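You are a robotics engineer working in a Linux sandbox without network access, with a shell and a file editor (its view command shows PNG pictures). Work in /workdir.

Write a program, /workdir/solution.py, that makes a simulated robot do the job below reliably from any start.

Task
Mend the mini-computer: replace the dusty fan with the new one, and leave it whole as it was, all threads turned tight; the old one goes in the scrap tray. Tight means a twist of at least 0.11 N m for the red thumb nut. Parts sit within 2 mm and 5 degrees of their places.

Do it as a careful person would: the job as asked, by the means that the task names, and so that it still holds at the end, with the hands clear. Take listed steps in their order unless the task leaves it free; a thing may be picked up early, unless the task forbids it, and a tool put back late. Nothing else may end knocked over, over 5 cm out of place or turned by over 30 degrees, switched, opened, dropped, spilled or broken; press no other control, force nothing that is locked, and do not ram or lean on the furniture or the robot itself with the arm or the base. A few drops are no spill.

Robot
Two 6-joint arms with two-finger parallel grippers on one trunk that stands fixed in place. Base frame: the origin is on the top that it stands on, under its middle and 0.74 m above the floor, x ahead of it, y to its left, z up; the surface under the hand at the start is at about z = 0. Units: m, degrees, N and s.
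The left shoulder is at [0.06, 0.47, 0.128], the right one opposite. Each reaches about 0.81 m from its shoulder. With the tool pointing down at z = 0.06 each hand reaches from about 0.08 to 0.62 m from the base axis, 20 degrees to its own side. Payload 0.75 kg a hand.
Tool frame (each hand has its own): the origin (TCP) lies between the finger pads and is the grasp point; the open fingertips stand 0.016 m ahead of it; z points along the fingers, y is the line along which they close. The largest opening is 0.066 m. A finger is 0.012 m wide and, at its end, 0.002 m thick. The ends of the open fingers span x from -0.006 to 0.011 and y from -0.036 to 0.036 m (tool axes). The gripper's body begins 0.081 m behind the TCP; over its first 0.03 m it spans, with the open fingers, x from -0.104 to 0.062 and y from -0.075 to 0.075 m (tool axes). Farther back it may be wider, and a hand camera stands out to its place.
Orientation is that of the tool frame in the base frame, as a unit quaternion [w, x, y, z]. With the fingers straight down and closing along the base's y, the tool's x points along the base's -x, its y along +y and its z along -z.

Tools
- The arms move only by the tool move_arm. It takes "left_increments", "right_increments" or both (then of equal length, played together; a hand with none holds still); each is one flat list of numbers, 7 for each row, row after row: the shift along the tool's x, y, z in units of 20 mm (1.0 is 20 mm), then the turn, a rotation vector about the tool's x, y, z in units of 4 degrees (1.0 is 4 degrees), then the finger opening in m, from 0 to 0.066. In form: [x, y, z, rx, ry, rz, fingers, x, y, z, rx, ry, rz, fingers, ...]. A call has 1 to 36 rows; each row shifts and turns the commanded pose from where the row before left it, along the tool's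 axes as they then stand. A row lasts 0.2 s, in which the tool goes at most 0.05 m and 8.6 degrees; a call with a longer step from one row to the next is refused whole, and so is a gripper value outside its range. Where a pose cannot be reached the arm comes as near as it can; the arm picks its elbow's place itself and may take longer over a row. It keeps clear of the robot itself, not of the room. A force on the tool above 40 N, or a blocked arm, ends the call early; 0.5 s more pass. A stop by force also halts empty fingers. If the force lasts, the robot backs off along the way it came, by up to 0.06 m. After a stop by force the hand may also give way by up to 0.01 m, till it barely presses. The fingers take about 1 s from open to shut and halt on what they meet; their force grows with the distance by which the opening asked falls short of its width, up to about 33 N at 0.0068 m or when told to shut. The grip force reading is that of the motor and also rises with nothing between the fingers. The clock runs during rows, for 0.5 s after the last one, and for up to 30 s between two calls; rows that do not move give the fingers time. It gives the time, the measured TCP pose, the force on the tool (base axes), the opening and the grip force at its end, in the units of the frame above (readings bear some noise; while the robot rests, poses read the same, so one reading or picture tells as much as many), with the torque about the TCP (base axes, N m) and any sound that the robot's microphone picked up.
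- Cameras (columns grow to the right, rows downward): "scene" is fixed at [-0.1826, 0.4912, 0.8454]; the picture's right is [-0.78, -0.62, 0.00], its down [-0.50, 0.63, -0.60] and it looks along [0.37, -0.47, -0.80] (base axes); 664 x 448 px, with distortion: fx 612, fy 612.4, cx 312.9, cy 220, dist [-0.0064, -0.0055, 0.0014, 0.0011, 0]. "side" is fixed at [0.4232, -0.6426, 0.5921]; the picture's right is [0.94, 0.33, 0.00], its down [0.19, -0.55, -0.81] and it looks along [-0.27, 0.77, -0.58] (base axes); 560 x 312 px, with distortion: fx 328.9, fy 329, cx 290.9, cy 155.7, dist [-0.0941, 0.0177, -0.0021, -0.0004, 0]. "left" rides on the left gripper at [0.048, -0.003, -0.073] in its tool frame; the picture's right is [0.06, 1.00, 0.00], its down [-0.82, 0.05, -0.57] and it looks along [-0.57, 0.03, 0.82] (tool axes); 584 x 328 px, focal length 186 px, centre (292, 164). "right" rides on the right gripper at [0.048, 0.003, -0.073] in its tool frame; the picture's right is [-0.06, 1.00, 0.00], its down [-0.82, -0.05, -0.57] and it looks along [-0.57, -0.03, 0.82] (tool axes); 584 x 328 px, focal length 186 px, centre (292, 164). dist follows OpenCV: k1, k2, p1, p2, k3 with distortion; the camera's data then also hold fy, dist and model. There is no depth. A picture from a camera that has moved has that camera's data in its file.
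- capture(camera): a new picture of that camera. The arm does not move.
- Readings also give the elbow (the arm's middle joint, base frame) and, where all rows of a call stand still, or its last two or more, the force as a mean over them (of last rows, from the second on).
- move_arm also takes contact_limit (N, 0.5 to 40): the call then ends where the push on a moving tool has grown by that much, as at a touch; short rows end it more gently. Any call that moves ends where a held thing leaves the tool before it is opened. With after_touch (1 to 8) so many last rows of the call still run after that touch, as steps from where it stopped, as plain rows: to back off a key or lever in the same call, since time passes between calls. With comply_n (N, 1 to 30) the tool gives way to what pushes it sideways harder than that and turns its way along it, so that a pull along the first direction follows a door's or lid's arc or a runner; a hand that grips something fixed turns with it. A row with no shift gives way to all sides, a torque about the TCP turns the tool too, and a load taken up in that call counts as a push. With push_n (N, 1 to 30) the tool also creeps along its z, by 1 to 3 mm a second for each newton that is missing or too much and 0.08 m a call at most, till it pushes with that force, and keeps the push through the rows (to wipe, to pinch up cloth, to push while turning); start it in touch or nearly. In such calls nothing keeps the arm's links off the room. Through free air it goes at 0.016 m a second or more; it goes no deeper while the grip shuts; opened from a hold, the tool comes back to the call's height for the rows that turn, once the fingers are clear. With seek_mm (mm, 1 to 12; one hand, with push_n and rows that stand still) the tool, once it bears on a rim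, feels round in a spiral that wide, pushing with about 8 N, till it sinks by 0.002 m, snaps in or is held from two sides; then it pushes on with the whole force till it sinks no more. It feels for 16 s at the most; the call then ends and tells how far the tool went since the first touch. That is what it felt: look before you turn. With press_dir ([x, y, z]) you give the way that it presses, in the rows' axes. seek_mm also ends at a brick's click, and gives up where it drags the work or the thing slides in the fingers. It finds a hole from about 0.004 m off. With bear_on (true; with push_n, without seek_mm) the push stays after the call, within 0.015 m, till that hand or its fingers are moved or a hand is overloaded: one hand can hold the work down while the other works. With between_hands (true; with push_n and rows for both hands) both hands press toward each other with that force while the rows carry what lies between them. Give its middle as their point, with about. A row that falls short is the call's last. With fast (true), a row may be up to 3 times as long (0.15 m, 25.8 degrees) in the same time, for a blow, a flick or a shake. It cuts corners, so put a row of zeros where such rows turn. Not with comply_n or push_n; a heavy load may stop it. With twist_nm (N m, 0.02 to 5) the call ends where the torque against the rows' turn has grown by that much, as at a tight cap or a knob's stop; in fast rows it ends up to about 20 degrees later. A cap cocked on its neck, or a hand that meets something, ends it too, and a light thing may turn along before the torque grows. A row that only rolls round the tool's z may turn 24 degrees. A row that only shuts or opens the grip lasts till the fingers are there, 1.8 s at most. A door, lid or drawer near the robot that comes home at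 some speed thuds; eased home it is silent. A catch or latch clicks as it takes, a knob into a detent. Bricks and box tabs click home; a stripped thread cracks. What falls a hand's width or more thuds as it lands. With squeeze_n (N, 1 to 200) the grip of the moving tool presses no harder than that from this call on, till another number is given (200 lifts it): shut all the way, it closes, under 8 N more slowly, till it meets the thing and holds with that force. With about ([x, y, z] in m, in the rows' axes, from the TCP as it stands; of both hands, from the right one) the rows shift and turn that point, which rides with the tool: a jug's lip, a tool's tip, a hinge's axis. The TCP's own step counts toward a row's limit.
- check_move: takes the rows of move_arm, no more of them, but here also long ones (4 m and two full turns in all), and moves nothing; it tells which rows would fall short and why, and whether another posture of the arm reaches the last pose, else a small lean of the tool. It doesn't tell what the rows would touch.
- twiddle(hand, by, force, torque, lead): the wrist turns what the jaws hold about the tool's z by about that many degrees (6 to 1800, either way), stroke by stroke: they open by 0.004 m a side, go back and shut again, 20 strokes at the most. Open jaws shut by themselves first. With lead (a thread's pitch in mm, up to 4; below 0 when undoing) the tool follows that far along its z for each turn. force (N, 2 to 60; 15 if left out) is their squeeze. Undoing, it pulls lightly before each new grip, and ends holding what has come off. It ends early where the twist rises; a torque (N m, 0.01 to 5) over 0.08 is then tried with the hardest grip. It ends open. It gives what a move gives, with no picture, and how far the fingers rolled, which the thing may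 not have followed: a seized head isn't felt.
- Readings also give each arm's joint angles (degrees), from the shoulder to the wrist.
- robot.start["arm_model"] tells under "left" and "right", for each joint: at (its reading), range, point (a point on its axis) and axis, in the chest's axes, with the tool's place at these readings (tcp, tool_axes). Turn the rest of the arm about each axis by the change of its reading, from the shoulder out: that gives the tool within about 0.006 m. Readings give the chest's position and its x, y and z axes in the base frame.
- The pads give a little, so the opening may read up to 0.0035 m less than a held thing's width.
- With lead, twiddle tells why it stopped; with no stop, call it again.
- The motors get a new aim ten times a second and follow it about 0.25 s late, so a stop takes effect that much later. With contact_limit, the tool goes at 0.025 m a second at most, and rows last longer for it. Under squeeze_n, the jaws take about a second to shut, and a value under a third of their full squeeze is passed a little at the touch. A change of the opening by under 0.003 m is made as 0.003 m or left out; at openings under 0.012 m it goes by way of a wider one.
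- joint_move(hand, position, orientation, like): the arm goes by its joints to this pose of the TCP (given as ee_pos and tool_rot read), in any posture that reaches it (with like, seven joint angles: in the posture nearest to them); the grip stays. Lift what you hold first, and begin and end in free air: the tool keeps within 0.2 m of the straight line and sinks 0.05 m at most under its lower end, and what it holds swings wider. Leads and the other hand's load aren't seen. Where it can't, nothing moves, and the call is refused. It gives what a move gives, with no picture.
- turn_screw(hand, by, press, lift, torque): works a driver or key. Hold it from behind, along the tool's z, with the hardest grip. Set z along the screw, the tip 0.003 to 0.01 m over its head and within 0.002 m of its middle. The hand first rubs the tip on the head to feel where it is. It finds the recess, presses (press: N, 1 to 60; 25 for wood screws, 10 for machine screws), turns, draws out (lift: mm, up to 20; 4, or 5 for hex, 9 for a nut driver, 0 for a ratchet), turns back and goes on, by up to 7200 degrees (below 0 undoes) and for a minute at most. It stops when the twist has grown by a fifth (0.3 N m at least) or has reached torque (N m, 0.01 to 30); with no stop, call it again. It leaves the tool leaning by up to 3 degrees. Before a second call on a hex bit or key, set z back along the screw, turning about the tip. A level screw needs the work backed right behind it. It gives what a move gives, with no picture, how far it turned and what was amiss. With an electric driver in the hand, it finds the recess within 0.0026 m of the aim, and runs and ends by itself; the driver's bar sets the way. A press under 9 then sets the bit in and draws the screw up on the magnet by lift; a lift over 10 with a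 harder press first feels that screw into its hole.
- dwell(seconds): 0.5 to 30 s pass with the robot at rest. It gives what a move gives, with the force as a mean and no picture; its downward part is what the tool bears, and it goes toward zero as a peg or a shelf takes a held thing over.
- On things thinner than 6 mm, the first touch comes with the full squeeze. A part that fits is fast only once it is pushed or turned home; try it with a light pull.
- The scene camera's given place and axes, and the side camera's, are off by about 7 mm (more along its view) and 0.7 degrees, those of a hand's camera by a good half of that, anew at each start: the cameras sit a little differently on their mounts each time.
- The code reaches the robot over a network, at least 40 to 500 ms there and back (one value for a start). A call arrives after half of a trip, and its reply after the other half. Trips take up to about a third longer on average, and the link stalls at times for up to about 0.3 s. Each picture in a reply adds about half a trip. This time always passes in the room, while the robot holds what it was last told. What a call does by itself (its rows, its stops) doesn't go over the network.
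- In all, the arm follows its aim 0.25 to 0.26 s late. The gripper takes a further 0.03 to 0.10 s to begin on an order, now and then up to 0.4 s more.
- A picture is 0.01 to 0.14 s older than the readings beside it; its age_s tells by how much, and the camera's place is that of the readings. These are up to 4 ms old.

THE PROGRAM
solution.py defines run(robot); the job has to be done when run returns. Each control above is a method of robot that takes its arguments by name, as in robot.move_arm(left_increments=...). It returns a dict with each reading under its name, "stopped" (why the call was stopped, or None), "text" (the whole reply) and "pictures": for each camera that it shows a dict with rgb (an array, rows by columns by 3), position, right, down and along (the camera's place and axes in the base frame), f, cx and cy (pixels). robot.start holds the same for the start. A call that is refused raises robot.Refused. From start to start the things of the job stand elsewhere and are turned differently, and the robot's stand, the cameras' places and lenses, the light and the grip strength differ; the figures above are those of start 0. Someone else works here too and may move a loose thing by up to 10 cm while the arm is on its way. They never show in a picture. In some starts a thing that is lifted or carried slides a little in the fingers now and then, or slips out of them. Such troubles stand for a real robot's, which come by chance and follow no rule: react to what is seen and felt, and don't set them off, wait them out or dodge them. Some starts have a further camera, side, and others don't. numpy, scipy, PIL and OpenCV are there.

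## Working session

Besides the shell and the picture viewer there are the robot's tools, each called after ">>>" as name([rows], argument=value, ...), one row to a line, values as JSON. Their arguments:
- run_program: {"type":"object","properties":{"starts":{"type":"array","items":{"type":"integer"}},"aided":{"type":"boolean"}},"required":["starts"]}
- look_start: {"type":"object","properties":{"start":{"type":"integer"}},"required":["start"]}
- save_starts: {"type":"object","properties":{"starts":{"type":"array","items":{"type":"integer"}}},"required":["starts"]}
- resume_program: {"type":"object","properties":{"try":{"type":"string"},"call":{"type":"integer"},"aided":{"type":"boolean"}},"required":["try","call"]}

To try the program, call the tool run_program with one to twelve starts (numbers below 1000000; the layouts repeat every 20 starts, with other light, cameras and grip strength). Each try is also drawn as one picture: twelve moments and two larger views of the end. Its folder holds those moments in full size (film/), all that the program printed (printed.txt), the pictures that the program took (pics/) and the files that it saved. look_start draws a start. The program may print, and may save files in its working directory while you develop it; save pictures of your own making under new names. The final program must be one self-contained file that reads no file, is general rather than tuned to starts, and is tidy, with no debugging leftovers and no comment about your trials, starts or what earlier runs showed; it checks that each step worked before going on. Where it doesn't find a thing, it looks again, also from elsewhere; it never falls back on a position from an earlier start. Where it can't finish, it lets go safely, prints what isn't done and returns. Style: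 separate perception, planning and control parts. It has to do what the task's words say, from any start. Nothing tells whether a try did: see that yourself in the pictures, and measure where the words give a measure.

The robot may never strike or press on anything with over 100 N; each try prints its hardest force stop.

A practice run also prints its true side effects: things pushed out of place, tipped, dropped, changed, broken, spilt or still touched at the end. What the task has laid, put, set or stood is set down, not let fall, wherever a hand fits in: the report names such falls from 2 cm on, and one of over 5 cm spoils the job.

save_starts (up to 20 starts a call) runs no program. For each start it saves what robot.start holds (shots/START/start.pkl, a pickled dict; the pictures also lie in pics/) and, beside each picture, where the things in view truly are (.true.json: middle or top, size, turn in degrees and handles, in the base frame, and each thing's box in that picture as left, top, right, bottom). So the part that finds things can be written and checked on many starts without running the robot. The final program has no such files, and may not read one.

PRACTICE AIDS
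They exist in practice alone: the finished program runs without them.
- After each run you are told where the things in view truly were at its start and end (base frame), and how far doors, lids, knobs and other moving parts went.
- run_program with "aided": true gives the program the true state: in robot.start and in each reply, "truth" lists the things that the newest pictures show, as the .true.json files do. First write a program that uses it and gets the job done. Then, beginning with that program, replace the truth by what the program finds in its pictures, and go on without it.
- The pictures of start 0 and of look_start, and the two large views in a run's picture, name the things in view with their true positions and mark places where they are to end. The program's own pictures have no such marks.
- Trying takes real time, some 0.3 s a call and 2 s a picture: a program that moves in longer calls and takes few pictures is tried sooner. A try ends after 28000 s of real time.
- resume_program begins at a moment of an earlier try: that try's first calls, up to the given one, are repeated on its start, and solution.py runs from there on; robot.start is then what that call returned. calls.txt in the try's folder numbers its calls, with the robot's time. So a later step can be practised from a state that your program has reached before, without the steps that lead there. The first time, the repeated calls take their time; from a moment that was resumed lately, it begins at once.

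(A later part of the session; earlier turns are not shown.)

```bash
cd /workdir && cat src/b_perception.py
```

```text
# ---------------------------------------------------------------------------------------------------------------------
# Perception: pictures
# ---------------------------------------------------------------------------------------------------------------------

# Tests on log(red / green), log(blue / green) and brightness.
COLOURS = {
    "table": lambda r, b, lit: (b - r > 0.17) & (b > -0.01) & (b < 0.3) & (r < -0.1) & (lit > 40),
    "grey": lambda r, b, lit: (abs(r) < 0.13) & (abs(b) < 0.13) & (lit > 45),
    "white": lambda r, b, lit: (abs(r) < 0.16) & (abs(b) < 0.2) & (lit > 135),
    "red": lambda r, b, lit: (r > 0.42) & (b > -0.25),
    "pink": lambda r, b, lit: (r > 0.12) & (r < 0.46) & (abs(b) < 0.16) & (lit > 70),
    "blue": lambda r, b, lit: (b > 0.3) & (r < 0.0),
    "green": lambda r, b, lit: (r < -0.07) & (b < -0.05),
    "tan": lambda r, b, lit: (r > 0.0) & (r < 0.35) & (b < -0.1),
}

# Weights on red, green, blue and colourfulness: what rises across an edge.
LIGHT = np.array([0.3, 0.55, 0.15, 0.0])
VIVID = np.array([0.3, 0.55, 0.15, 1.0])
WARM = np.array([1.0, 0.0, -0.5, 0.0])
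COOL = np.array([-0.5, 0.0, 1.0, 0.0])
REDDISH = np.array([1.0, -1.0, 0.0, 0.0])
BLUISH = np.array([0.0, -1.0, 1.0, 0.0])
GREENISH = np.array([-1.0, 2.0, -1.0, 0.0])


class View:
    """A picture with its camera, and a mask of the pixels that the hand or its load hides."""

    def __init__(self, picture):
        rgb = np.asarray(picture["rgb"], np.float32)
        self.image = np.dstack([rgb, rgb.max(2) - rgb.min(2)])
        self.hidden = np.zeros(rgb.shape[:2], np.uint8)
        self.focal = np.array([picture["f"], picture.get("fy", picture["f"])], float)
        self.centre = np.array([picture["cx"], picture["cy"]], float) - 0.5
        self.distortion = np.array(picture.get("dist", np.zeros(5)), float)
        self.camera = pose(nearest_rotation([picture["right"], picture["down"], picture["along"]]), picture["position"])

    def placed(self, camera):
        """The same picture with the camera given in another frame."""
        other = copy.copy(self)
        other.camera = camera
        return other

    def project(self, points):
        local = carry(inverse(self.camera), points)
        x, y = np.moveaxis(local[..., :2] / np.maximum(local[..., 2:], MM), -1, 0)
        if self.distortion.any():
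            k1, k2, p1, p2, k3 = self.distortion
            r2 = np.minimum(x * x + y * y, 2.0)
            gain = 1 + r2 * (k1 + r2 * (k2 + r2 * k3))
            x, y = (x * gain + 2 * p1 * x * y + p2 * (r2 + 2 * x * x),
                    y * gain + 2 * p2 * x * y + p1 * (r2 + 2 * y * y))
        return np.stack([x, y], -1) * self.focal + self.centre

    def sample(self, pixels, image=None):
        return cv2.remap(self.image if image is None else image, pixels.astype(np.float32), None, cv2.INTER_LINEAR,
                         borderMode=cv2.BORDER_REPLICATE)

    def shows(self, pixels):
        limit = np.array(self.hidden.shape[::-1]) - 3
        index = np.clip(pixels, 0, limit).round().astype(int)
        return ((pixels > 2) & (pixels < limit)).all(-1) & (self.hidden[index[..., 1], index[..., 0]] == 0)

    def hide(self, pixels, margin=2):
        outline = cv2.convexHull(np.clip(pixels, -5000, 5000).round().astype(np.int32))
        cv2.fillConvexPoly(self.hidden, outline, 1)
        cv2.polylines(self.hidden, [outline], True, 1, 2 * margin + 1)

    def colour_maps(self, xs, ys, height):
        """For a level grid of points: which of them show, and which have each colour."""
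        pixels = self.project(grid(xs, ys, [height]).reshape(len(xs), len(ys), 3))
        rgb = self.sample(pixels, cv2.GaussianBlur(self.image, (0, 0), 0.6))
        red, green, blue = np.moveaxis(np.log(rgb[..., :3] + 8), -1, 0)
        shown = self.shows(pixels)
        return shown, {name: test(red - green, blue - green, rgb @ LIGHT) & shown for name, test in COLOURS.items()}


# ---------------------------------------------------------------------------------------------------------------------
# Perception: what the things look like
# ---------------------------------------------------------------------------------------------------------------------

Edges = namedtuple("Edges", "point along rising facing weights fine")


def pick(edges, chosen):
    return Edges(*(column[chosen] for column in edges))


class Shape:
    """The look of a thing, built from millimetres; its origin lies under its middle.

    Coloured patches in its top plane say roughly where it is; its edges then give the exact pose.
    """

    def __init__(self, name, size, top, symmetry):
        self.name, self.size, self.top, self.symmetry = name, np.array(size) * MM, top * MM, symmetry
        self.rows, self.patches, self.blocks = [], [], []

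    def edge(self, points, along, rising, weights, facing=(0, 0, 0), fine=False):
        """Edge points; the weighted colour rises toward `rising`, and they show from the `facing` side only."""
        count = len(points)
        columns = [np.broadcast_to(np.asarray(c, float), (count, np.shape(c)[-1]))
                   for c in (points * MM, along, rising, facing, weights)]
        self.rows.append(columns + [np.full(count, fine)])

    def line(self, start, end, count, rising, weights, **how):
        start, end = np.array(start, float), np.array(end, float)
        self.edge(start + (np.arange(count)[:, None] + 0.5) / count * (end - start), unit(end - start), rising,
                  weights, **how)

    def rectangle(self, middle, half, count, weights, outward=1, facing=0, corner=4, fine=False):
        for normal in (X, Y, -X, -Y):
            along = np.cross(Z, normal)
            centre, reach = middle + normal * (abs(normal[:2]) @ half), along * (abs(along[:2]) @ half - corner)
            self.line(centre - reach, centre + reach, count, outward * normal, weights, facing=facing * normal,
                      fine=fine)

    def circle(self, middle, radius, count, weights, outward=1, facing=0, fine=False):
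        normal = ring(1, count)
        self.edge(middle + radius * normal, np.cross(Z, normal), outward * normal, weights, facing * normal, fine)

    def patch(self, colours, points):
        self.patches.append((colours.split(), np.array(points, float)[:, :2] * MM))

    def block(self, low, high):
        """A part of the thing that hides the edges behind it."""
        self.blocks.append((np.array(low) * MM, np.array(high) * MM))

    def corners(self, frame):
        return carry(frame, grid((-0.5, 0.5), (-0.5, 0.5), (0, 1)) * self.size)

    def edges_from(self, eye):
        edges = Edges(*map(np.concatenate, zip(*self.rows)))
        sight = edges.point - eye + 1e-9
        clear = (edges.facing * sight).sum(1) <= 0
        for low, high in self.blocks:
            first, second = (low - eye) / sight, (high - eye) / sight
            enter, leave = np.minimum(first, second).max(1), np.maximum(first, second).min(1)
            clear &= (enter > leave) | (enter > 0.995)
        return pick(edges, clear)


def border(half_x, half_y):
    """Points round a rectangle."""
    return np.vstack([grid((-half_x, half_x), spread(half_y, 10)), grid(spread(half_x, 10), (-half_y, half_y))])


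def lid_shape(with_nut):
    shape = Shape("lid", (130, 116, 37), top=23, symmetry=360)
    shape.rectangle((0, 0, 23), (65, 58), 24, WARM, outward=-1, corner=5)
    for x, side in grid(np.arange(-52, 9, 5), (1, -1)):
        for way in (1, -1):
            shape.line((x + way, 29 * side, 23), (x + way, 49 * side, 23), 3, way * X, LIGHT, fine=True)
            shape.edge(np.array([[x, (39 + 11 * way) * side, 23]]), X, way * side * Y, LIGHT, fine=True)
    shape.block((-58, -23, 23), (14, 23, 38))
    shape.patch("grey", np.vstack([border(60, 54), grid((22, 58), spread(50, 10))]))
    shape.patch("table", border(78, 71))
    if with_nut:
        shape.block((29, -11, 23), (51, 11, 40))
        shape.patch("red", ring(6, 8) + (40, 0, 0))
    else:
        shape.circle((40, 0, 23), 2.8, 12, LIGHT, fine=True)
    return shape


def case_shape():
    shape = Shape("computer", (130, 116, 30), top=12, symmetry=360)
    shape.rectangle((0, 0, 10.6), (60, 53), 20, VIVID, outward=-1, facing=-1)
    shape.rectangle((0, 0, 26), (65, 58), 20, COOL, facing=-1, corner=5)
    shape.rectangle((36, 34, 12.6), (15, 11), 8, BLUISH, outward=-1, corner=2, fine=True)
    shape.rectangle((38, -30, 12.6), (11, 15), 8, GREENISH, corner=2, fine=True)
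    shape.block((-42, -26, 0), (10, 26, 36))
    for side in (1, -1):
        shape.block((62 * side - 2, -58, 0), (62 * side + 2, 58, 30))
        shape.block((-65, 55 * side - 2, 0), (65, 55 * side + 2, 30))
    shape.patch("green", np.vstack([grid(spread(25, 8) - 20, (-42, -34, 34, 42)), grid((20, 30, 50), (-5, 5, 14))]))
    shape.patch("blue table", grid((28, 36, 44), (30, 38)))
    shape.patch("grey", grid((34, 42), (-38, -30, -22)))
    return shape


def fan_shape(name, hub, blades, hub_radius):
    shape = Shape(name, (50, 50, 12), top=12, symmetry=90)
    shape.rectangle((0, 0, 12), (25, 25), 14, VIVID, facing=-1)
    shape.rectangle((0, 0, 0), (25, 25), 14, VIVID, facing=1)
    shape.circle((0, 0, 11.8), hub_radius, 24, LIGHT, outward=-1)
    shape.circle((0, 0, 12), 23.3, 36, LIGHT, facing=-1, fine=True)
    for x, y in grid((-20, 20), (-20, 20)):
        shape.circle((x, y, 12), 1.8, 8, LIGHT, fine=True)
    shape.patch(hub, np.vstack([ring(2, 3), ring(6, 8)]))
    shape.patch(blades, ring(16, 20))
    shape.patch("table pink green red", ring(43, 28))
    return shape


def nut_shape():
    shape = Shape("thumb nut", (20, 20, 16), top=12, symmetry=0)
    shape.circle((0, 0, 16), 9.05, 48, REDDISH, outward=-1, facing=-1)
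    shape.circle((0, 0, 0), 8.45, 24, REDDISH, outward=-1, facing=1)
    shape.circle((0, 0, 16), 1.9, 16, LIGHT, fine=True)
    shape.patch("red", np.vstack([ring(4, 6), ring(7, 10)]))
    shape.patch("table grey pink", ring(22, 20))
    shape.patch("table grey pink green", ring(40, 20))
    return shape


def tray_shape():
    shape = Shape("scrap tray", (140, 120, 28), top=14, symmetry=180)
    shape.rectangle((0, 0, 28), (70, 60), 20, REDDISH, outward=-1, facing=-1, corner=10)
    shape.rectangle((0, 0, 1), (70, 60), 20, REDDISH, outward=-1, facing=1, corner=10)
    shape.patch("red", border(60, 50))
    shape.patch("red", border(35, 25))
    shape.patch("table", border(80, 70))
    return shape


CLOSED_LID, LID, CASE, NUT = lid_shape(with_nut=True), lid_shape(with_nut=False), case_shape(), nut_shape()
NEW_FAN = fan_shape("new fan", "white", "blue", 10.0)
OLD_FAN = fan_shape("dusty fan", "tan", "tan", 10.5)
SCRAP_TRAY = tray_shape()

# One finger in tool axes, with the jaws shut: its sharp edges with the side of the background, and its two solid parts.
FINGER_EDGES = [((3.4, 0, 15.9), (-3.9, -0.3, 16.2), 6, Z), ((-2.6, -0.3, 12.8), (-24.3, -6.25, -47.4), 30, -X),
                ((8.6, -2.3, 14.8), (17.5, -22.3, -30.2), 30, X), ((10.1, -6.35, -43.2), (17.1, -7.1, -50.6), 12, -X),
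                ((18.0, -7.6, -55.6), (7.6, -7.6, -55.6), 12, Z), ((19.2, -4.5, -39.0), (26.6, -10.45, -46.4), 10, X)]
FINGER_PARTS = [[(-33, -9, -70), (-3.8, 0, 16.4), (5.2, 0, 16.2), (8.3, -1.7, 16.2), (17.5, -22.3, -30.2),
                 (0, -30, -60)],
                [(19.2, -4.5, -39), (26.6, -10.5, -46.4), (30, -45, -47), (-10, -45, -70), (-10, -9, -66)]]


def finger_shape(gap):
    shape = Shape("fingers", (0, 0, 0), top=0, symmetry=360)
    for side in (1, -1):
        for start, end, count, rising in FINGER_EDGES:
            start, end = (np.array([start, end]) - Y * gap / MM / 2) * (1, side, 1)
            shape.line(start, end, count, rising, LIGHT)
    return shape


# ---------------------------------------------------------------------------------------------------------------------
# Perception: finding things
# ---------------------------------------------------------------------------------------------------------------------

Sighting = namedtuple("Sighting", "frame share count")
Slack = namedtuple("Slack", "shift turn")
NOTHING = Sighting(None, 0.0, 0)


def visible_edges(view, shape, frame):
    return shape.edges_from(carry(inverse(frame), view.camera[:3, 3]))


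def edge_pixels(view, edges, frame):
    """Where the edge points fall in the picture, and their normals toward the rising side."""
    pixels = view.project(carry(frame, edges.point))
    along = unit(view.project(carry(frame, edges.point + 1e-4 * edges.along)) - pixels)
    normals = along[:, ::-1] * (-1, 1)
    rising = view.project(carry(frame, edges.point + 1e-4 * edges.rising)) - pixels
    return pixels, normals * np.where((rising * normals).sum(1) < 0, -1, 1)[:, None]


def nearest_steps(view, pixels, normals, weights, reach):
    """The strongest rise of colour within some pixels along each normal: its place, and whether there is one."""
    steps = spread(reach + 1.0, 0.5)
    line = pixels[:, None] + steps[None, :, None] * normals[:, None]
    sideways = (normals[:, ::-1] * (-0.7, 0.7))[:, None]
    profile = np.einsum("nmc,nc->nm", sum(view.sample(line + k * sideways) for k in (-1, 0, 1)) / 3, weights)
    slope = profile[:, 2:] - profile[:, :-2]
    slope = (slope[:, :-2] + 2 * slope[:, 1:-1] + slope[:, 2:]) / 4
    before, here, after, steps = slope[:, :-2], slope[:, 1:-1], slope[:, 2:], steps[3:-3]
    merit = np.where((here >= before) & (here > after), here, 0) * np.exp(-0.5 * (steps / reach) ** 2)
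    best = np.arange(len(pixels)), merit.argmax(1)
    bend = np.minimum(before[best] - 2 * here[best] + after[best], -1e-6)
    offsets = steps[best[1]] + 0.25 * np.clip((before[best] - after[best]) / bend, -1, 1)
    return pixels + offsets[:, None] * normals, merit[best] > 4


def fit_edges(view, shape, prior, slack, start=None, reaches=(5, 3, 2, 1.5), pivot=None):
    """Move a shape, within some slack of its prior pose, till its edges lie on those of the picture."""
    pivot = carry(prior, shape.top * Z) if pivot is None else pivot
    stiffness = np.diag(np.r_[np.broadcast_to(slack.shift, 3), np.radians(np.broadcast_to(slack.turn, 3))] ** -2.0)
    frame = prior if start is None else start
    change = frame @ inverse(prior)
    state = np.r_[carry(change, pivot) - pivot, rotation_vector(change)]
    for reach in reaches:
        edges = visible_edges(view, shape, frame)
        if reach > 3:
            edges = pick(edges, ~edges.fine)
        if len(edges.point) < 8:
            return NOTHING
        pixels, normals = edge_pixels(view, edges, frame)
        shown = view.shows(pixels)
        targets, found = nearest_steps(view, pixels, normals, edges.weights, reach)
        for step in range(5):
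            points = carry(frame, edges.point)
            pixels = view.project(points)
            misses = ((targets - pixels) * normals).sum(1)
            slopes = np.stack([((view.project(points + d) - pixels) * normals).sum(1) for d in np.eye(3) * 1e-5], 1)
            jacobian = np.c_[slopes, np.cross(points - pivot - state[:3], slopes)] * 1e5
            trust = 4 * (shown & found) / (1 + (misses / max(0.4, 0.5 * reach / (1 + step))) ** 2) ** 2
            state = state + np.linalg.solve(jacobian.T * trust @ jacobian + stiffness,
                                            jacobian.T @ (trust * misses) - stiffness @ state)
            turn = rotation_by(state[3:])
            frame = pose(turn, pivot + state[:3] - turn @ pivot) @ prior
    count = int((shown & found & (abs(misses) < 0.8)).sum())
    return Sighting(frame, count / max(shown.sum(), 0.4 * len(shown)), count)


def best_shift(view, shape, frame, shifts, blur):
    """Of many shifts of a shape, the one that puts its bold edges on the most contrast: (contrast, frame)."""
    edges = visible_edges(view, shape, frame)
    edges = pick(edges, ~edges.fine)
    edges = pick(edges, slice(None, None, 1 + len(edges.point) // 110))
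    across = blur * edge_pixels(view, edges, frame)[1]
    image = cv2.GaussianBlur(view.image, (0, 0), 0.6 * blur)
    pixels = view.project(carry(frame, edges.point) + shifts[:, None])
    rises = np.einsum("snc,nc->sn", view.sample(pixels + across, image) - view.sample(pixels - across, image),
                      edges.weights)
    scores = (np.tanh(rises / 25) * view.shows(pixels)).mean(1)
    return scores.max(), pose(None, shifts[scores.argmax()]) @ frame


def colour_candidates(view, shape, around, radius, least=0.45, most=3):
    """Level poses near a frame at which the shape's patches have their colours, as (merit, frame), best first."""
    cell = 2 * MM if shape.size[0] < 0.06 else 4 * MM
    rim = 1 + int(max(np.linalg.norm(points, axis=1).max() for _, points in shape.patches) / cell + 0.5)
    steps = spread(radius + rim * cell, cell)
    xs, ys = around[0, 3] + steps, around[1, 3] + steps
    shown, maps = view.colour_maps(xs, ys, around[2, 3] + shape.top)
    layers = [(sum(maps[name] for name in names) > 0) + np.float32(0.35) * ~shown for names, _ in shape.patches]
    yaws = np.arange(0, shape.symmetry, 7.5) if shape.size[0] > 0.06 else [0.0]
    merits = np.ones((len(yaws),) + shown.shape, np.float32)
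    for merit, yaw in zip(merits, yaws):
        for layer, (_, points) in zip(layers, shape.patches):
            kernel = np.zeros((2 * rim + 1,) * 2, np.float32)
            np.add.at(kernel, tuple((points @ level(yaw=yaw)[:2, :2].T / cell).round().astype(int).T + rim), 1)
            merit *= cv2.filter2D(layer, -1, kernel / len(points), borderType=cv2.BORDER_CONSTANT).clip(0)
    merits = merits ** (1 / len(layers)) * (np.hypot(*np.meshgrid(steps, steps)) <= radius)
    found = []
    while len(found) < most and merits.max() > least:
        k, i, j = np.unravel_index(merits.argmax(), merits.shape)
        found.append((float(merits[k, i, j]), level(xs[i], ys[j], around[2, 3], yaws[k])))
        alike = abs((np.array(yaws) - yaws[k] + 180) % 360 - 180) < 50
        merits[alike] *= np.hypot(*np.meshgrid(xs - xs[i], ys - ys[j], indexing="ij")) > shape.size[0] / 2
    return found


def fit_roughly_placed(view, shape, guess, slack, lean=0):
    """The pose of a shape from a guess that may be off by a centimetre, by some lean, and by any yaw for a fan."""
    turns = np.arange(0, 90, 6) if shape.symmetry == 90 else spread(8 + lean, 4) if shape.symmetry else [0]
    step, sight = shape.size[0] / 40 + MM, unit(guess[:3, 3] - view.camera[:3, 3])
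    shifts = grid(spread(4 * step, step), spread(4 * step, step), [0])
    shifts = (shifts[:, None] + spread(0.016, 0.008)[:, None] * sight).reshape(-1, 3)
    frames = [guess @ pose(rotation_by(tilt), shape.top * Z) @ level(z=-shape.top, yaw=turn)
              for tilt in ring(math.radians(lean), 8 if lean else 1) for turn in turns]
    ranked = sorted((best_shift(view, shape, frame, shifts, 2.5) for frame in frames), key=lambda entry: -entry[0])
    best = NOTHING
    for _, frame in ranked[:5 if lean else 2]:
        rough = fit_edges(view, shape, frame, slack, reaches=(7, 5, 4)).frame
        for nudge in (0, -2.5 * MM, 2.5 * MM) if rough is not None else ():
            found = fit_edges(view, shape, frame, slack, rough @ level(x=nudge), (3, 2, 2, 1.5))
            best = found if found.count > best.count else best
    return best


def locate(view, shape, guess, slack, radius, enough):
    """A shape's pose in a picture: where it is thought to be, else wherever it shows within the radius."""
    best = fit_edges(view, shape, guess, slack)
    if best.share < enough:
        starts = [guess] + [frame for _, frame in (colour_candidates(view, shape, guess, radius) if radius else ())]
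        for lean, start in itertools.product((0, 20) if np.min(slack.turn) > 10 else (0,), starts):
            found = fit_roughly_placed(view, shape, start, slack, lean)
            best = found if found.share > best.share else best
            if best.share > enough:
                break
    return best


def search(views, shape, height, slack):
    """The pose of a shape that stands anywhere on the table at about some height, or None."""
    best, frame = 0.42, None
    for view in views:
        for merit, guess in colour_candidates(view, shape, level(x=0.22, z=height), 0.5):
            found = fit_roughly_placed(view, shape, guess, slack) if merit > best else NOTHING
            if merit * found.share > best:
                best, frame = merit * found.share, found.frame
    return frame


def camera_mount(view, tool, gap):
    """Where a hand camera truly sits on its tool, from how the open fingers show in its picture."""
    own, fingers, nominal = view.placed(np.eye(4)), finger_shape(gap), inverse(view.camera) @ tool
    shifts = grid(spread(9, 1.2), spread(11, 1.2), spread(16, 1.6)) * MM
    start = best_shift(own, fingers, nominal, shifts, 3)[1]
    found = fit_edges(own, fingers, nominal, Slack(5 * MM, 0.35), start, (6, 4, 3, 2, 2), pivot=np.zeros(3))
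    return found._replace(frame=inverse(found.frame))


def hide_fingers(view, tool, gap):
    for side in (1, -1):
        for part in FINGER_PARTS:
            view.hide(view.project(carry(tool, (np.array(part) * MM - Y * gap / 2) * (1, side, 1))))
```

```bash
cd /workdir && cat src/c_planning.py
```

```text
# ---------------------------------------------------------------------------------------------------------------------
# Planning
# ---------------------------------------------------------------------------------------------------------------------

TURNING_JOINTS = [0, 1, 3, 4, 5, 6]
SHOULDER, ELBOW, WRIST, ROLL = 1, 2, [3, 4, 5], 5


class Linkage:
    """The kinematics of one arm, from the robot's own model of it."""

    def __init__(self, model, chest):
        self.home = np.radians(model["at"])[TURNING_JOINTS]
        self.limits = np.radians(model["range"])[TURNING_JOINTS]
        self.axes = unit(np.array(model["axis"])[TURNING_JOINTS]) @ chest[:3, :3].T
        self.pivots = carry(chest, np.array(model["point"])[TURNING_JOINTS])
        self.home_tool = chest @ pose(nearest_rotation(model["tool_axes"]), model["tcp"])
        self.roll_sense = np.sign(self.axes[ROLL] @ self.home_tool[:3, 2])
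        self.axes[ROLL], self.pivots[ROLL] = self.roll_sense * self.home_tool[:3, 2], self.home_tool[:3, 3]

    def tool_and_jacobian(self, joints):
        moved, axes, pivots = np.eye(4), [], []
        for axis, pivot, angle in zip(self.axes, self.pivots, joints - self.home):
            axes.append(moved[:3, :3] @ axis)
            pivots.append(carry(moved, pivot))
            turn = rotation_by(axis * angle)
            moved = moved @ pose(turn, pivot - turn @ pivot)
        tool = moved @ self.home_tool
        return tool, np.c_[np.cross(axes, tool[:3, 3] - pivots), axes].T

    def tool(self, joints):
        return self.tool_and_jacobian(joints)[0]

    def solve(self, goal, joints):
        for _ in range(30):
            tool, jacobian = self.tool_and_jacobian(joints)
            error = offset_between(goal, tool)
            if abs(error).max() < 1e-6:
                break
            step = np.linalg.solve(jacobian.T @ jacobian + 1e-7 * np.eye(6), jacobian.T @ error)
            joints = joints + step * min(1.0, 0.3 / abs(step).max())
        return joints

    def path(self, first, last, pace):
        """Joint angles, one set a row, that take the tool along a straight line and ease in and out."""
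        poses = [self.tool(first + (last - first) * share) for share in np.linspace(0, 1, 9)]
        turn = sum(np.linalg.norm(offset_between(*pair)[3:]) for pair in zip(poses, poses[1:]))
        start, way = poses[0][:3, 3], (poses[-1] - poses[0])[:3, 3]
        count = math.ceil(max(np.linalg.norm(way) / pace, math.degrees(turn) / 7.5, 0.1))
        speeds = np.r_[0.25, 0.75, np.ones(count - 2), 0.75, 0.25] if count > 2 else np.ones(count)
        result = []
        for share in np.cumsum(speeds) / speeds.sum():
            joints = first + (last - first) * share
            result.append(self.solve(pose(self.tool(joints)[:3, :3], start + way * share), joints))
        return result

    def bearing(self, frame):
        away = frame[:3, 3] - self.pivots[0]
        return math.degrees(math.atan2(away[1], away[0]))

    def posture(self, goal):
        """The joint angles, elbow up, that put the tool at a goal."""
        joints = np.radians([self.axes[0, 2] * self.bearing(goal), 20, 75, 0, 85, 0])
        joints[ROLL] = self.roll_sense * rotation_vector(inverse(self.tool(joints)) @ goal)[2]
        return (self.solve(goal, joints) + math.pi) % (2 * math.pi) - math.pi

    def upright(self, frame, height, roll=0.0):
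        """The tool pointing down above a frame, with the wrist rolled by an angle about the tool's z."""
        return pointing_down(frame[0, 3], frame[1, 3], frame[2, 3] + height, self.bearing(frame) - roll)

    def ease(self, goal):
        """How comfortably a goal is reached, in degrees of spare joint travel; below zero it is out of reach."""
        joints = self.posture(goal)
        if abs(offset_between(goal, self.tool(joints))).max() > MM:
            return -90.0
        spare = np.degrees(np.minimum(joints - self.limits[:, 0], self.limits[:, 1] - joints))
        return float(min(spare[ELBOW] - 20, 3 * (spare.min() - 5), 50))

    def covers(self, places, least):
        """At which places on the table the upright tool works with some ease, both low down and raised."""
        radii, ahead = np.arange(0.15, 0.7, 0.01), unit(X * 0.2 - self.pivots[0] * (0, 1, 0))
        eases = [min(self.ease(self.upright(level(*(self.pivots[0] + radius * ahead)[:2]), height))
                     for height in (0.02, 0.13)) for radius in radii]
        return np.interp(np.linalg.norm(places - self.pivots[0, :2], axis=1), radii, eases, -90, -90) >= least


def rows_between(first, last):
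    """The shifts and turns, in move_arm's units and within its limits, that lead from one tool pose to another."""
    step = inverse(first) @ last
    shift, turn = step[:3, 3], np.degrees(rotation_vector(step))
    only_rolls = max(np.linalg.norm(shift), np.linalg.norm(turn[:2])) < 1e-6
    if only_rolls and abs(turn[2]) < 23.5:
        return [[0, 0, 0, 0, 0, turn[2] / 4]]
    count = math.ceil(max(np.linalg.norm(shift) / 0.048, np.linalg.norm(turn) / 8.4))
    return [[*shift @ rotation_by(np.radians(turn) * row / count) / 0.02 / count, *turn / 4 / count]
            for row in range(count)]


def with_fewest_joints(effect, change):
    """A change of joint angles with much the same effect that spares the big, sticky joints where it can."""
    for used in (WRIST, [0] + WRIST, [ELBOW] + WRIST, [0, ELBOW] + WRIST):
        smaller = np.zeros(6)
        smaller[used] = np.linalg.lstsq(effect[:, used], effect @ change, rcond=None)[0]
        if np.linalg.norm(effect @ (change - smaller)) < 0.7:
            return smaller
    return change


class Bench:
    """A map of where the bare table has been seen."""

    CELL = 5 * MM
    XS, YS = np.arange(-0.2, 0.65, CELL), np.arange(-0.55, 0.55, CELL)
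    TRUNK = 0.13

    def __init__(self):
        self.bare = np.zeros((len(self.XS), len(self.YS)), bool)

    def add(self, view):
        table = view.colour_maps(self.XS, self.YS, 0.0)[1]["table"].astype(np.uint8)
        table = cv2.morphologyEx(cv2.medianBlur(table, 3), cv2.MORPH_OPEN, np.ones((5, 5), np.uint8))
        self.bare |= table > 0

    def cells(self, points):
        index = ((points[:, :2] - (self.XS[0], self.YS[0])) / self.CELL).round().astype(np.int32)
        return index.clip(0, np.array(self.bare.shape) - 1)

    def depth_in_clutter(self, points):
        """How far the worst of some points lies from any bare table; large only behind tall things."""
        depth = cv2.distanceTransform((~self.bare).astype(np.uint8), cv2.DIST_L2, 5) * self.CELL
        return float(depth[tuple(self.cells(points).T)].max())

    def spot(self, radius, near, footprints, linkages):
        """A roomy place near a frame where a thing of some radius can stand within the arms' reach, or None."""
        free = np.pad(self.bare[1:-1, 1:-1], 1).astype(np.uint8)
        for corners in footprints:
            cv2.fillConvexPoly(free, cv2.convexHull(self.cells(corners)[:, ::-1]), 0)
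        room = cv2.distanceTransform(free, cv2.DIST_L2, 5).ravel() * self.CELL - radius
        places = grid(self.XS, self.YS)
        way = places - near[:2, 3]
        share = (-(way @ near[:2, 3]) / (way ** 2).sum(1).clip(1e-9)).clip(0, 1)
        past_trunk = np.linalg.norm(near[:2, 3] + share[:, None] * way, axis=1)
        usable = (past_trunk > min(self.TRUNK, np.linalg.norm(near[:2, 3]) - 0.01))
        usable &= np.linalg.norm(places, axis=1) > self.TRUNK + 0.02
        merit = np.minimum(room, 0.04) - 0.08 * np.linalg.norm(way, axis=1)
        for ease, margin in ((20, 0.015), (10, 0.005), (6, 0.0)):
            good = usable & (room > margin) & np.all([linkage.covers(places, ease) for linkage in linkages], 0)
            if good.any():
                return level(*places[np.where(good, merit, -1).argmax()])
        return None


class Part:
    """How a part is held, and where it belongs in the computer's frame.

    It meets its pins or stud with its `guide` point when it is `entry` above its seat. `play` is how far it may lie
    from where it is thought to be in the fingers.
    """

    def __init__(self, shape, seat, grips, width, opening, squeeze, play, entry, guide=(0, 0, 0)):
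        self.shape, self.seat, self.grips, self.play = shape, seat, grips, play
        self.width, self.opening, self.squeeze, self.entry, self.guide = width, opening, squeeze, entry, guide

    def variants(self, frame):
        """The poses of the part that are as good as this one."""
        return [frame @ level(yaw=yaw) for yaw in range(0, 360, self.shape.symmetry or 30)]

    def nearest_variant(self, frame, other):
        if not self.shape.symmetry:
            return frame @ level(yaw=turn_between(other, frame))
        return min(self.variants(frame), key=lambda variant: abs(turn_between(other, variant)))


def fan_part(shape):
    return Part(shape, level(x=-0.016, z=0.023), [pointing_down(z=0.020)], width=0.050, opening=0.066, squeeze=18,
                play=Slack((3 * MM, MM, 2 * MM), (2, 4, 2)), entry=0.012)


THE_OLD_FAN, THE_NEW_FAN = fan_part(OLD_FAN), fan_part(NEW_FAN)
THE_LID = Part(LID, level(z=0.027), [pointing_down(-0.008, 0, 0.042, 180), pointing_down(-0.022, 0, 0.042, 0)],
               width=0.043, opening=0.060, squeeze=25, play=Slack((3 * MM, MM, 2 * MM), (2, 4, 2)), entry=0.010,
               guide=(0.040, 0, 0.021))
THE_NUT = Part(NUT, level(x=0.040, z=0.054), [pointing_down(z=0.0215)], width=0.020, opening=0.036, squeeze=20,
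               play=Slack((3 * MM, MM, 0.2 * MM), (0.5, 0.5, 0.5)), entry=0.004)
```

```bash
cd /workdir && cat src/d_control.py
```

```text
# ---------------------------------------------------------------------------------------------------------------------
# Control
# ---------------------------------------------------------------------------------------------------------------------

Tolerance = namedtuple("Tolerance", "across height turn")
ROUGH = Tolerance(8 * MM, 5 * MM, 2.5)
NEAR = Tolerance(2 * MM, 2.5 * MM, 1.2)
FINE = Tolerance(0.8 * MM, 1.3 * MM, 0.8)
Load = namedtuple("Load", "part frame")


class Setback(Exception):
    """Something did not turn out as planned; the job looks again and retries."""


class Arm:
    """One arm with its gripper and camera.

    Its joints stick, so each command leads its joint by the friction last met in that direction. Its readings are
    off by nearly constant joint offsets, which it learns by looking at things that stand level on the table.
    """

    OPEN = 0.066
    LEAD = np.radians([[0.1, 0.0, 0.35, 0.1, 0.2, 0.2], [-0.1, -1.6, -0.6, -0.1, -0.2, -0.2]])
    LEAD_RANGE = np.radians([0.3, 1.3, 1.2, 0.6, 0.9, 0.8])

    def __init__(self, robot, side):
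        start = robot.start
        self.robot, self.side, self.sign = robot, side, 1 if side == "left" else -1
        self.linkage = Linkage(start["arm_model"][side],
                               pose(nearest_rotation(start["chest axes"]), start["chest position"]))
        self.offset, self.doubt = np.zeros(6), np.diag(np.radians([0.0, 0.6, 0.6, 3.0, 2.5, 0.0]) ** 2)
        self.lead, self.opening = self.LEAD.copy(), self.OPEN
        self.mount = self.load = None
        self.read(start)
        self.resync()

    def read(self, reply):
        self.reply = {name[len(self.side) + 1:]: value for name, value in reply.items() if name.startswith(self.side)}
        self.gap = self.reply["finger_gap"]
        self.reading = pose(Rotation.from_quat(np.roll(self.reply["tool_rot"], -1)).as_matrix(), self.reply["ee_pos"])
        self.joints = self.linkage.solve(self.reading, np.radians(self.reply["joint angles"])[TURNING_JOINTS])
        self.tool, self.jacobian = self.linkage.tool_and_jacobian(self.joints + self.offset)
        self.time = reply["t"]  # dev

    def resync(self):
        """Set the robot's commanded pose to the measured one."""
        self.command = self.joints
        try:
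            self.read(self.robot.joint_move(hand=self.side, position=self.reply["ee_pos"],
                                            orientation=self.reply["tool_rot"], like=self.reply["joint angles"]))
        except self.robot.Refused:
            note("resync refused")  # dev
            self.read(self.robot.dwell(seconds=0.5))

    # Seeing

    def look(self):
        """A picture from the hand, with the fingers and the load masked."""
        view = View(self.robot.capture(camera=self.side)["pictures"][self.side])
        mount = self.mount
        if mount is None:
            found = camera_mount(view, self.reading, self.gap)
            mount = self.mount = found.frame if found.share > 0.7 else None
            note("mount", found.share, found.frame)  # dev
        if mount is None:
            mount = inverse(self.reading) @ view.camera
        view.camera = self.tool @ mount
        hide_fingers(view, self.tool, self.gap)
        keep(self, view)  # dev
        if self.load:
            self.follow_load(view.placed(mount))
            view.hide(view.project(self.load.part.shape.corners(self.tool @ self.load.frame)))
        return view

    def follow_load(self, view):
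        part, frame = self.load
        if not self.holds(part):
            raise Setback(f"the {part.shape.name} slipped from the fingers")
        found = locate(view, part.shape, frame, part.play, radius=0, enough=0.55)
        note("held", part.shape.name, round(found.share, 2), found.count, found.frame)  # dev
        if found.share > 0.4:
            self.load = Load(part, found.frame)

    def learn_level(self, frame):
        """Refine the joint offsets by a thing seen at this pose that truly stands level; gives its corrected pose."""
        arm, jacobian = frame[:3, 3] - self.tool[:3, 3], self.jacobian
        effect = np.array([jacobian[2] + arm[1] * jacobian[3] - arm[0] * jacobian[4], jacobian[3], jacobian[4]])
        error = np.r_[-frame[2, 3], np.cross(frame[:3, 2], Z)[:2]]
        doubt = self.doubt + np.diag(np.radians([0, 0.05, 0.05, 0.05, 0.05, 0]) ** 2)
        gain = doubt @ effect.T @ np.linalg.inv(effect @ doubt @ effect.T + np.diag([0.5 * MM, 0.002, 0.002]) ** 2)
        relative = inverse(self.tool) @ frame
        self.offset, self.doubt = self.offset + gain @ error, doubt - gain @ effect @ doubt
        self.tool, self.jacobian = self.linkage.tool_and_jacobian(self.joints + self.offset)
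        return self.tool @ relative

    # Moving

    def play(self, commands, **options):
        """Take the commanded pose through these joint angles, a row each."""
        poses = [self.linkage.tool(joints) for joints in [self.command, *commands]]
        rows = [row + [self.opening] for pair in zip(poses, poses[1:]) for row in rows_between(*pair)]
        for first in range(0, len(rows), 36):
            increments = [float(number) for row in rows[first:first + 36] for number in row]
            reply = self.robot.move_arm(**{self.side + "_increments": increments}, **options)
            self.read(reply)
            if reply["stopped"] or "out of reach" in reply["text"]:
                note(brief(reply))  # dev
                self.resync()
                raise Setback(f"the {self.side} arm stopped short: {reply['stopped'] or 'out of reach'}")
        self.command = commands[-1]

    def steer(self, change, pace):
        """Turn the joints by these angles with the tool on a straight line, each command ahead by its friction."""
        track = [self.joints] + self.linkage.path(self.joints, self.joints + change, pace)
        lead, ways, commands = self.command - self.joints, np.full(6, -1), []
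        for before, after in zip(track, track[1:]):
            moving = (abs(after - before) > 2e-4 / len(track)) & ((abs(change) > 2e-4) | (len(track) > 4))
            ways = np.where(moving, after < before, ways)
            lead = np.where(moving, self.lead[ways, range(6)], lead)
            if not commands:
                commands.append(self.command + 0.8 * (before + lead - self.command))
            commands.append(after + lead)
        self.play(commands + commands[-1:] * 2)
        for joint in np.flatnonzero((ways >= 0) & ((ways == 1) == (change < 0)) & (abs(change) > 2e-4)):
            usual, most = self.LEAD[ways[joint], joint], self.LEAD_RANGE[joint]
            self.lead[ways[joint], joint] = usual + np.clip((self.command - self.joints)[joint] - usual, -most, most)

    def go(self, goal, tolerance=ROUGH, pace=0.035):
        if self.linkage.ease(goal) < -15:
            raise Setback(f"the {self.side} arm cannot reach there")
        target = self.linkage.posture(goal) - self.offset
        scale = np.r_[tolerance.across, tolerance.across, tolerance.height, np.radians([tolerance.turn] * 3)]
        for count in range(6):
            effect, change = self.jacobian / scale[:, None], target - self.joints
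            if np.linalg.norm(effect @ change) < 1.3:
                break
            self.steer(with_fewest_joints(effect, change), pace)
        count and note("go", count, goal[:3, 3] / MM, "err", offset_between(goal, self.tool), lead=self)  # dev
        if np.linalg.norm((goal - self.tool)[:3, 3]) > 0.015:
            raise Setback(f"something is in the way of the {self.side} arm")

    def lift(self, height):
        """Go straight up, slowly, so that the load or the fingers come clear."""
        self.go(raised(self.tool, height), NEAR._replace(across=4 * MM, height=4 * MM, turn=2.5), pace=0.005)

    def rise_to(self, height):
        if self.tool[2, 3] < height - 5 * MM:
            self.go(self.above(self.tool, height - self.tool[2, 3]), pace=0.015)

    def clearance(self):
        """The height at which the fingers and the load pass over all that stands on the table."""
        return max(0.098, 0.071 + self.load.frame[2, 3]) if self.load else 0.102

    def fly(self, goal, tolerance=ROUGH):
        """Go to a pose; if it is not close by, come to it from above."""
        if apart(goal, self.tool) > 0.02 or abs(turn_between(goal, self.tool)) > 12:
            self.rise_to(self.clearance())
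            self.go(raised(goal, max(0.0, self.clearance() - goal[2, 3])))
        self.go(goal, tolerance, pace=0.012)

    def above(self, frame, height):
        """The pose that points down at a frame from some height with the wrist rolled as it is."""
        return pointing_down(*frame[:3, 3] + height * Z, yaw_of(self.tool) + 180)

    def roll(self, angle, speed=22.0):
        """Turn the tool about its own z; positive is clockwise seen from above."""
        count = max(1, math.ceil(abs(angle) / speed))
        turn = np.eye(6)[ROLL] * self.linkage.roll_sense * math.radians(angle)
        self.play([self.command + turn * min(1, (row + 1) / count) for row in range(count + 1)])

    def rolled(self):
        return self.linkage.roll_sense * math.degrees(self.joints[ROLL])

    def relax(self):
        """Put each command in the middle of its friction, so that the arm neither presses nor creeps."""
        self.play(self.linkage.path(self.command, self.joints + self.lead.mean(0), 0.03))

    def aim(self, point, target, turn):
        """Set the wrist so that sinking takes a point of the load to a target, and turn the load about the vertical.

        The wrist is shaken into place with a dying swing, which beats its friction.
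        """
        held, heading, used = carry(inverse(self.tool), point), level(yaw=turn) @ self.tool, [SHOULDER] + WRIST
        centre, swing = self.command.copy(), np.zeros(6)
        centre[WRIST], swing[WRIST] = (self.joints + self.lead.mean(0))[WRIST], math.radians(1)
        for count in range(5):
            point = carry(self.tool, held)
            shifts = self.jacobian[:3] + np.cross(self.jacobian[3:].T, point - self.tool[:3, 3]).T
            turn = math.radians(turn_between(heading, self.tool))
            change = np.zeros(6)
            change[used] = np.linalg.solve(np.vstack([shifts, self.jacobian[5]])[:, used], np.r_[target - point, turn])
            change[SHOULDER] = 0
            note("aim", count, "miss", shifts @ change / MM, "turn", math.degrees(turn), lead=self)  # dev
            if count == 4 or (count and np.linalg.norm(shifts @ change) < 0.3 * MM and abs(turn) < 0.006):
                return
            centre = centre + change
            sizes = np.repeat([0.8, -0.68, 0.57, -0.47, 0.38, -0.3, 0.23, -0.17, 0.12, -0.08, 0.04, 0.0], 2)
            self.play([centre + size * swing for size in sizes])

    def lean(self):
        """By how many degrees the shoulder's command bears down beyond its friction."""
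        return math.degrees((self.command - self.joints - self.lead[0])[SHOULDER])

    def sink(self, height, lean=1.0, straight=False):
        """Lower the tool to a height by the shoulder, or till it bears on something; tells whether it got there."""
        while self.tool[2, 3] > height and self.lean() < lean:
            before, command = self.joints[SHOULDER], self.command.copy()
            step = min(self.tool[2, 3] - height + 2 * MM, 4 * MM) / -self.jacobian[2, SHOULDER]
            command[SHOULDER] += step - math.radians(min(0.0, self.lean() + 0.3))
            if straight and self.lean() < 0.4:
                sideways = self.jacobian[[0, 1, 5]]
                command[WRIST] -= np.linalg.solve(sideways[:, WRIST], sideways[:, SHOULDER] * step)
            self.play(self.linkage.path(self.command, command, 3 * MM) + [command])
            if self.joints[SHOULDER] - before > 0.7 * step:
                self.lead[0, SHOULDER] = (self.command - self.joints)[SHOULDER]
            note("sink", self.tool[:3, 3] / MM, "to", height / MM, "lean", self.lean(), self.reply["contact_force"])  # dev
        return self.tool[2, 3] <= height

    def stir(self, radius):
        """Move the tool round a widening and narrowing spiral by the wrist, to find a hole or settle a part."""
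        lateral = np.linalg.pinv(self.jacobian[[0, 1, 5]][:, WRIST])[:, :2]
        commands = np.tile(self.command, (36, 1))
        sizes = radius * np.interp(np.arange(36), [0, 24, 34], [0.2, 1, 0])
        commands[:, WRIST] += sizes[:, None] * np.tile(ring(1, 9)[:, :2], (4, 1)) @ lateral.T
        self.play(list(commands))
        note("stir", radius / MM, self.tool[:3, 3] / MM, "lean", self.lean())  # dev

    # Gripping

    def open(self, opening=OPEN):
        self.load = None
        if abs(opening - self.opening) > MM:
            self.opening = opening
            self.play([self.command] * 2)

    def grasp(self, part, squeeze):
        self.relax()
        self.opening = 0.0
        self.play([self.command] * 2, squeeze_n=squeeze)
        note("shut", self.gap / MM, self.reply["finger_force"], self.tool[:3, 3] / MM)  # dev
        if not self.holds(part):
            raise Setback(f"the fingers missed the {part.shape.name}")

    def holds(self, part):
        return self.opening == 0 and -4.5 * MM < self.gap - part.width < 2.5 * MM
```

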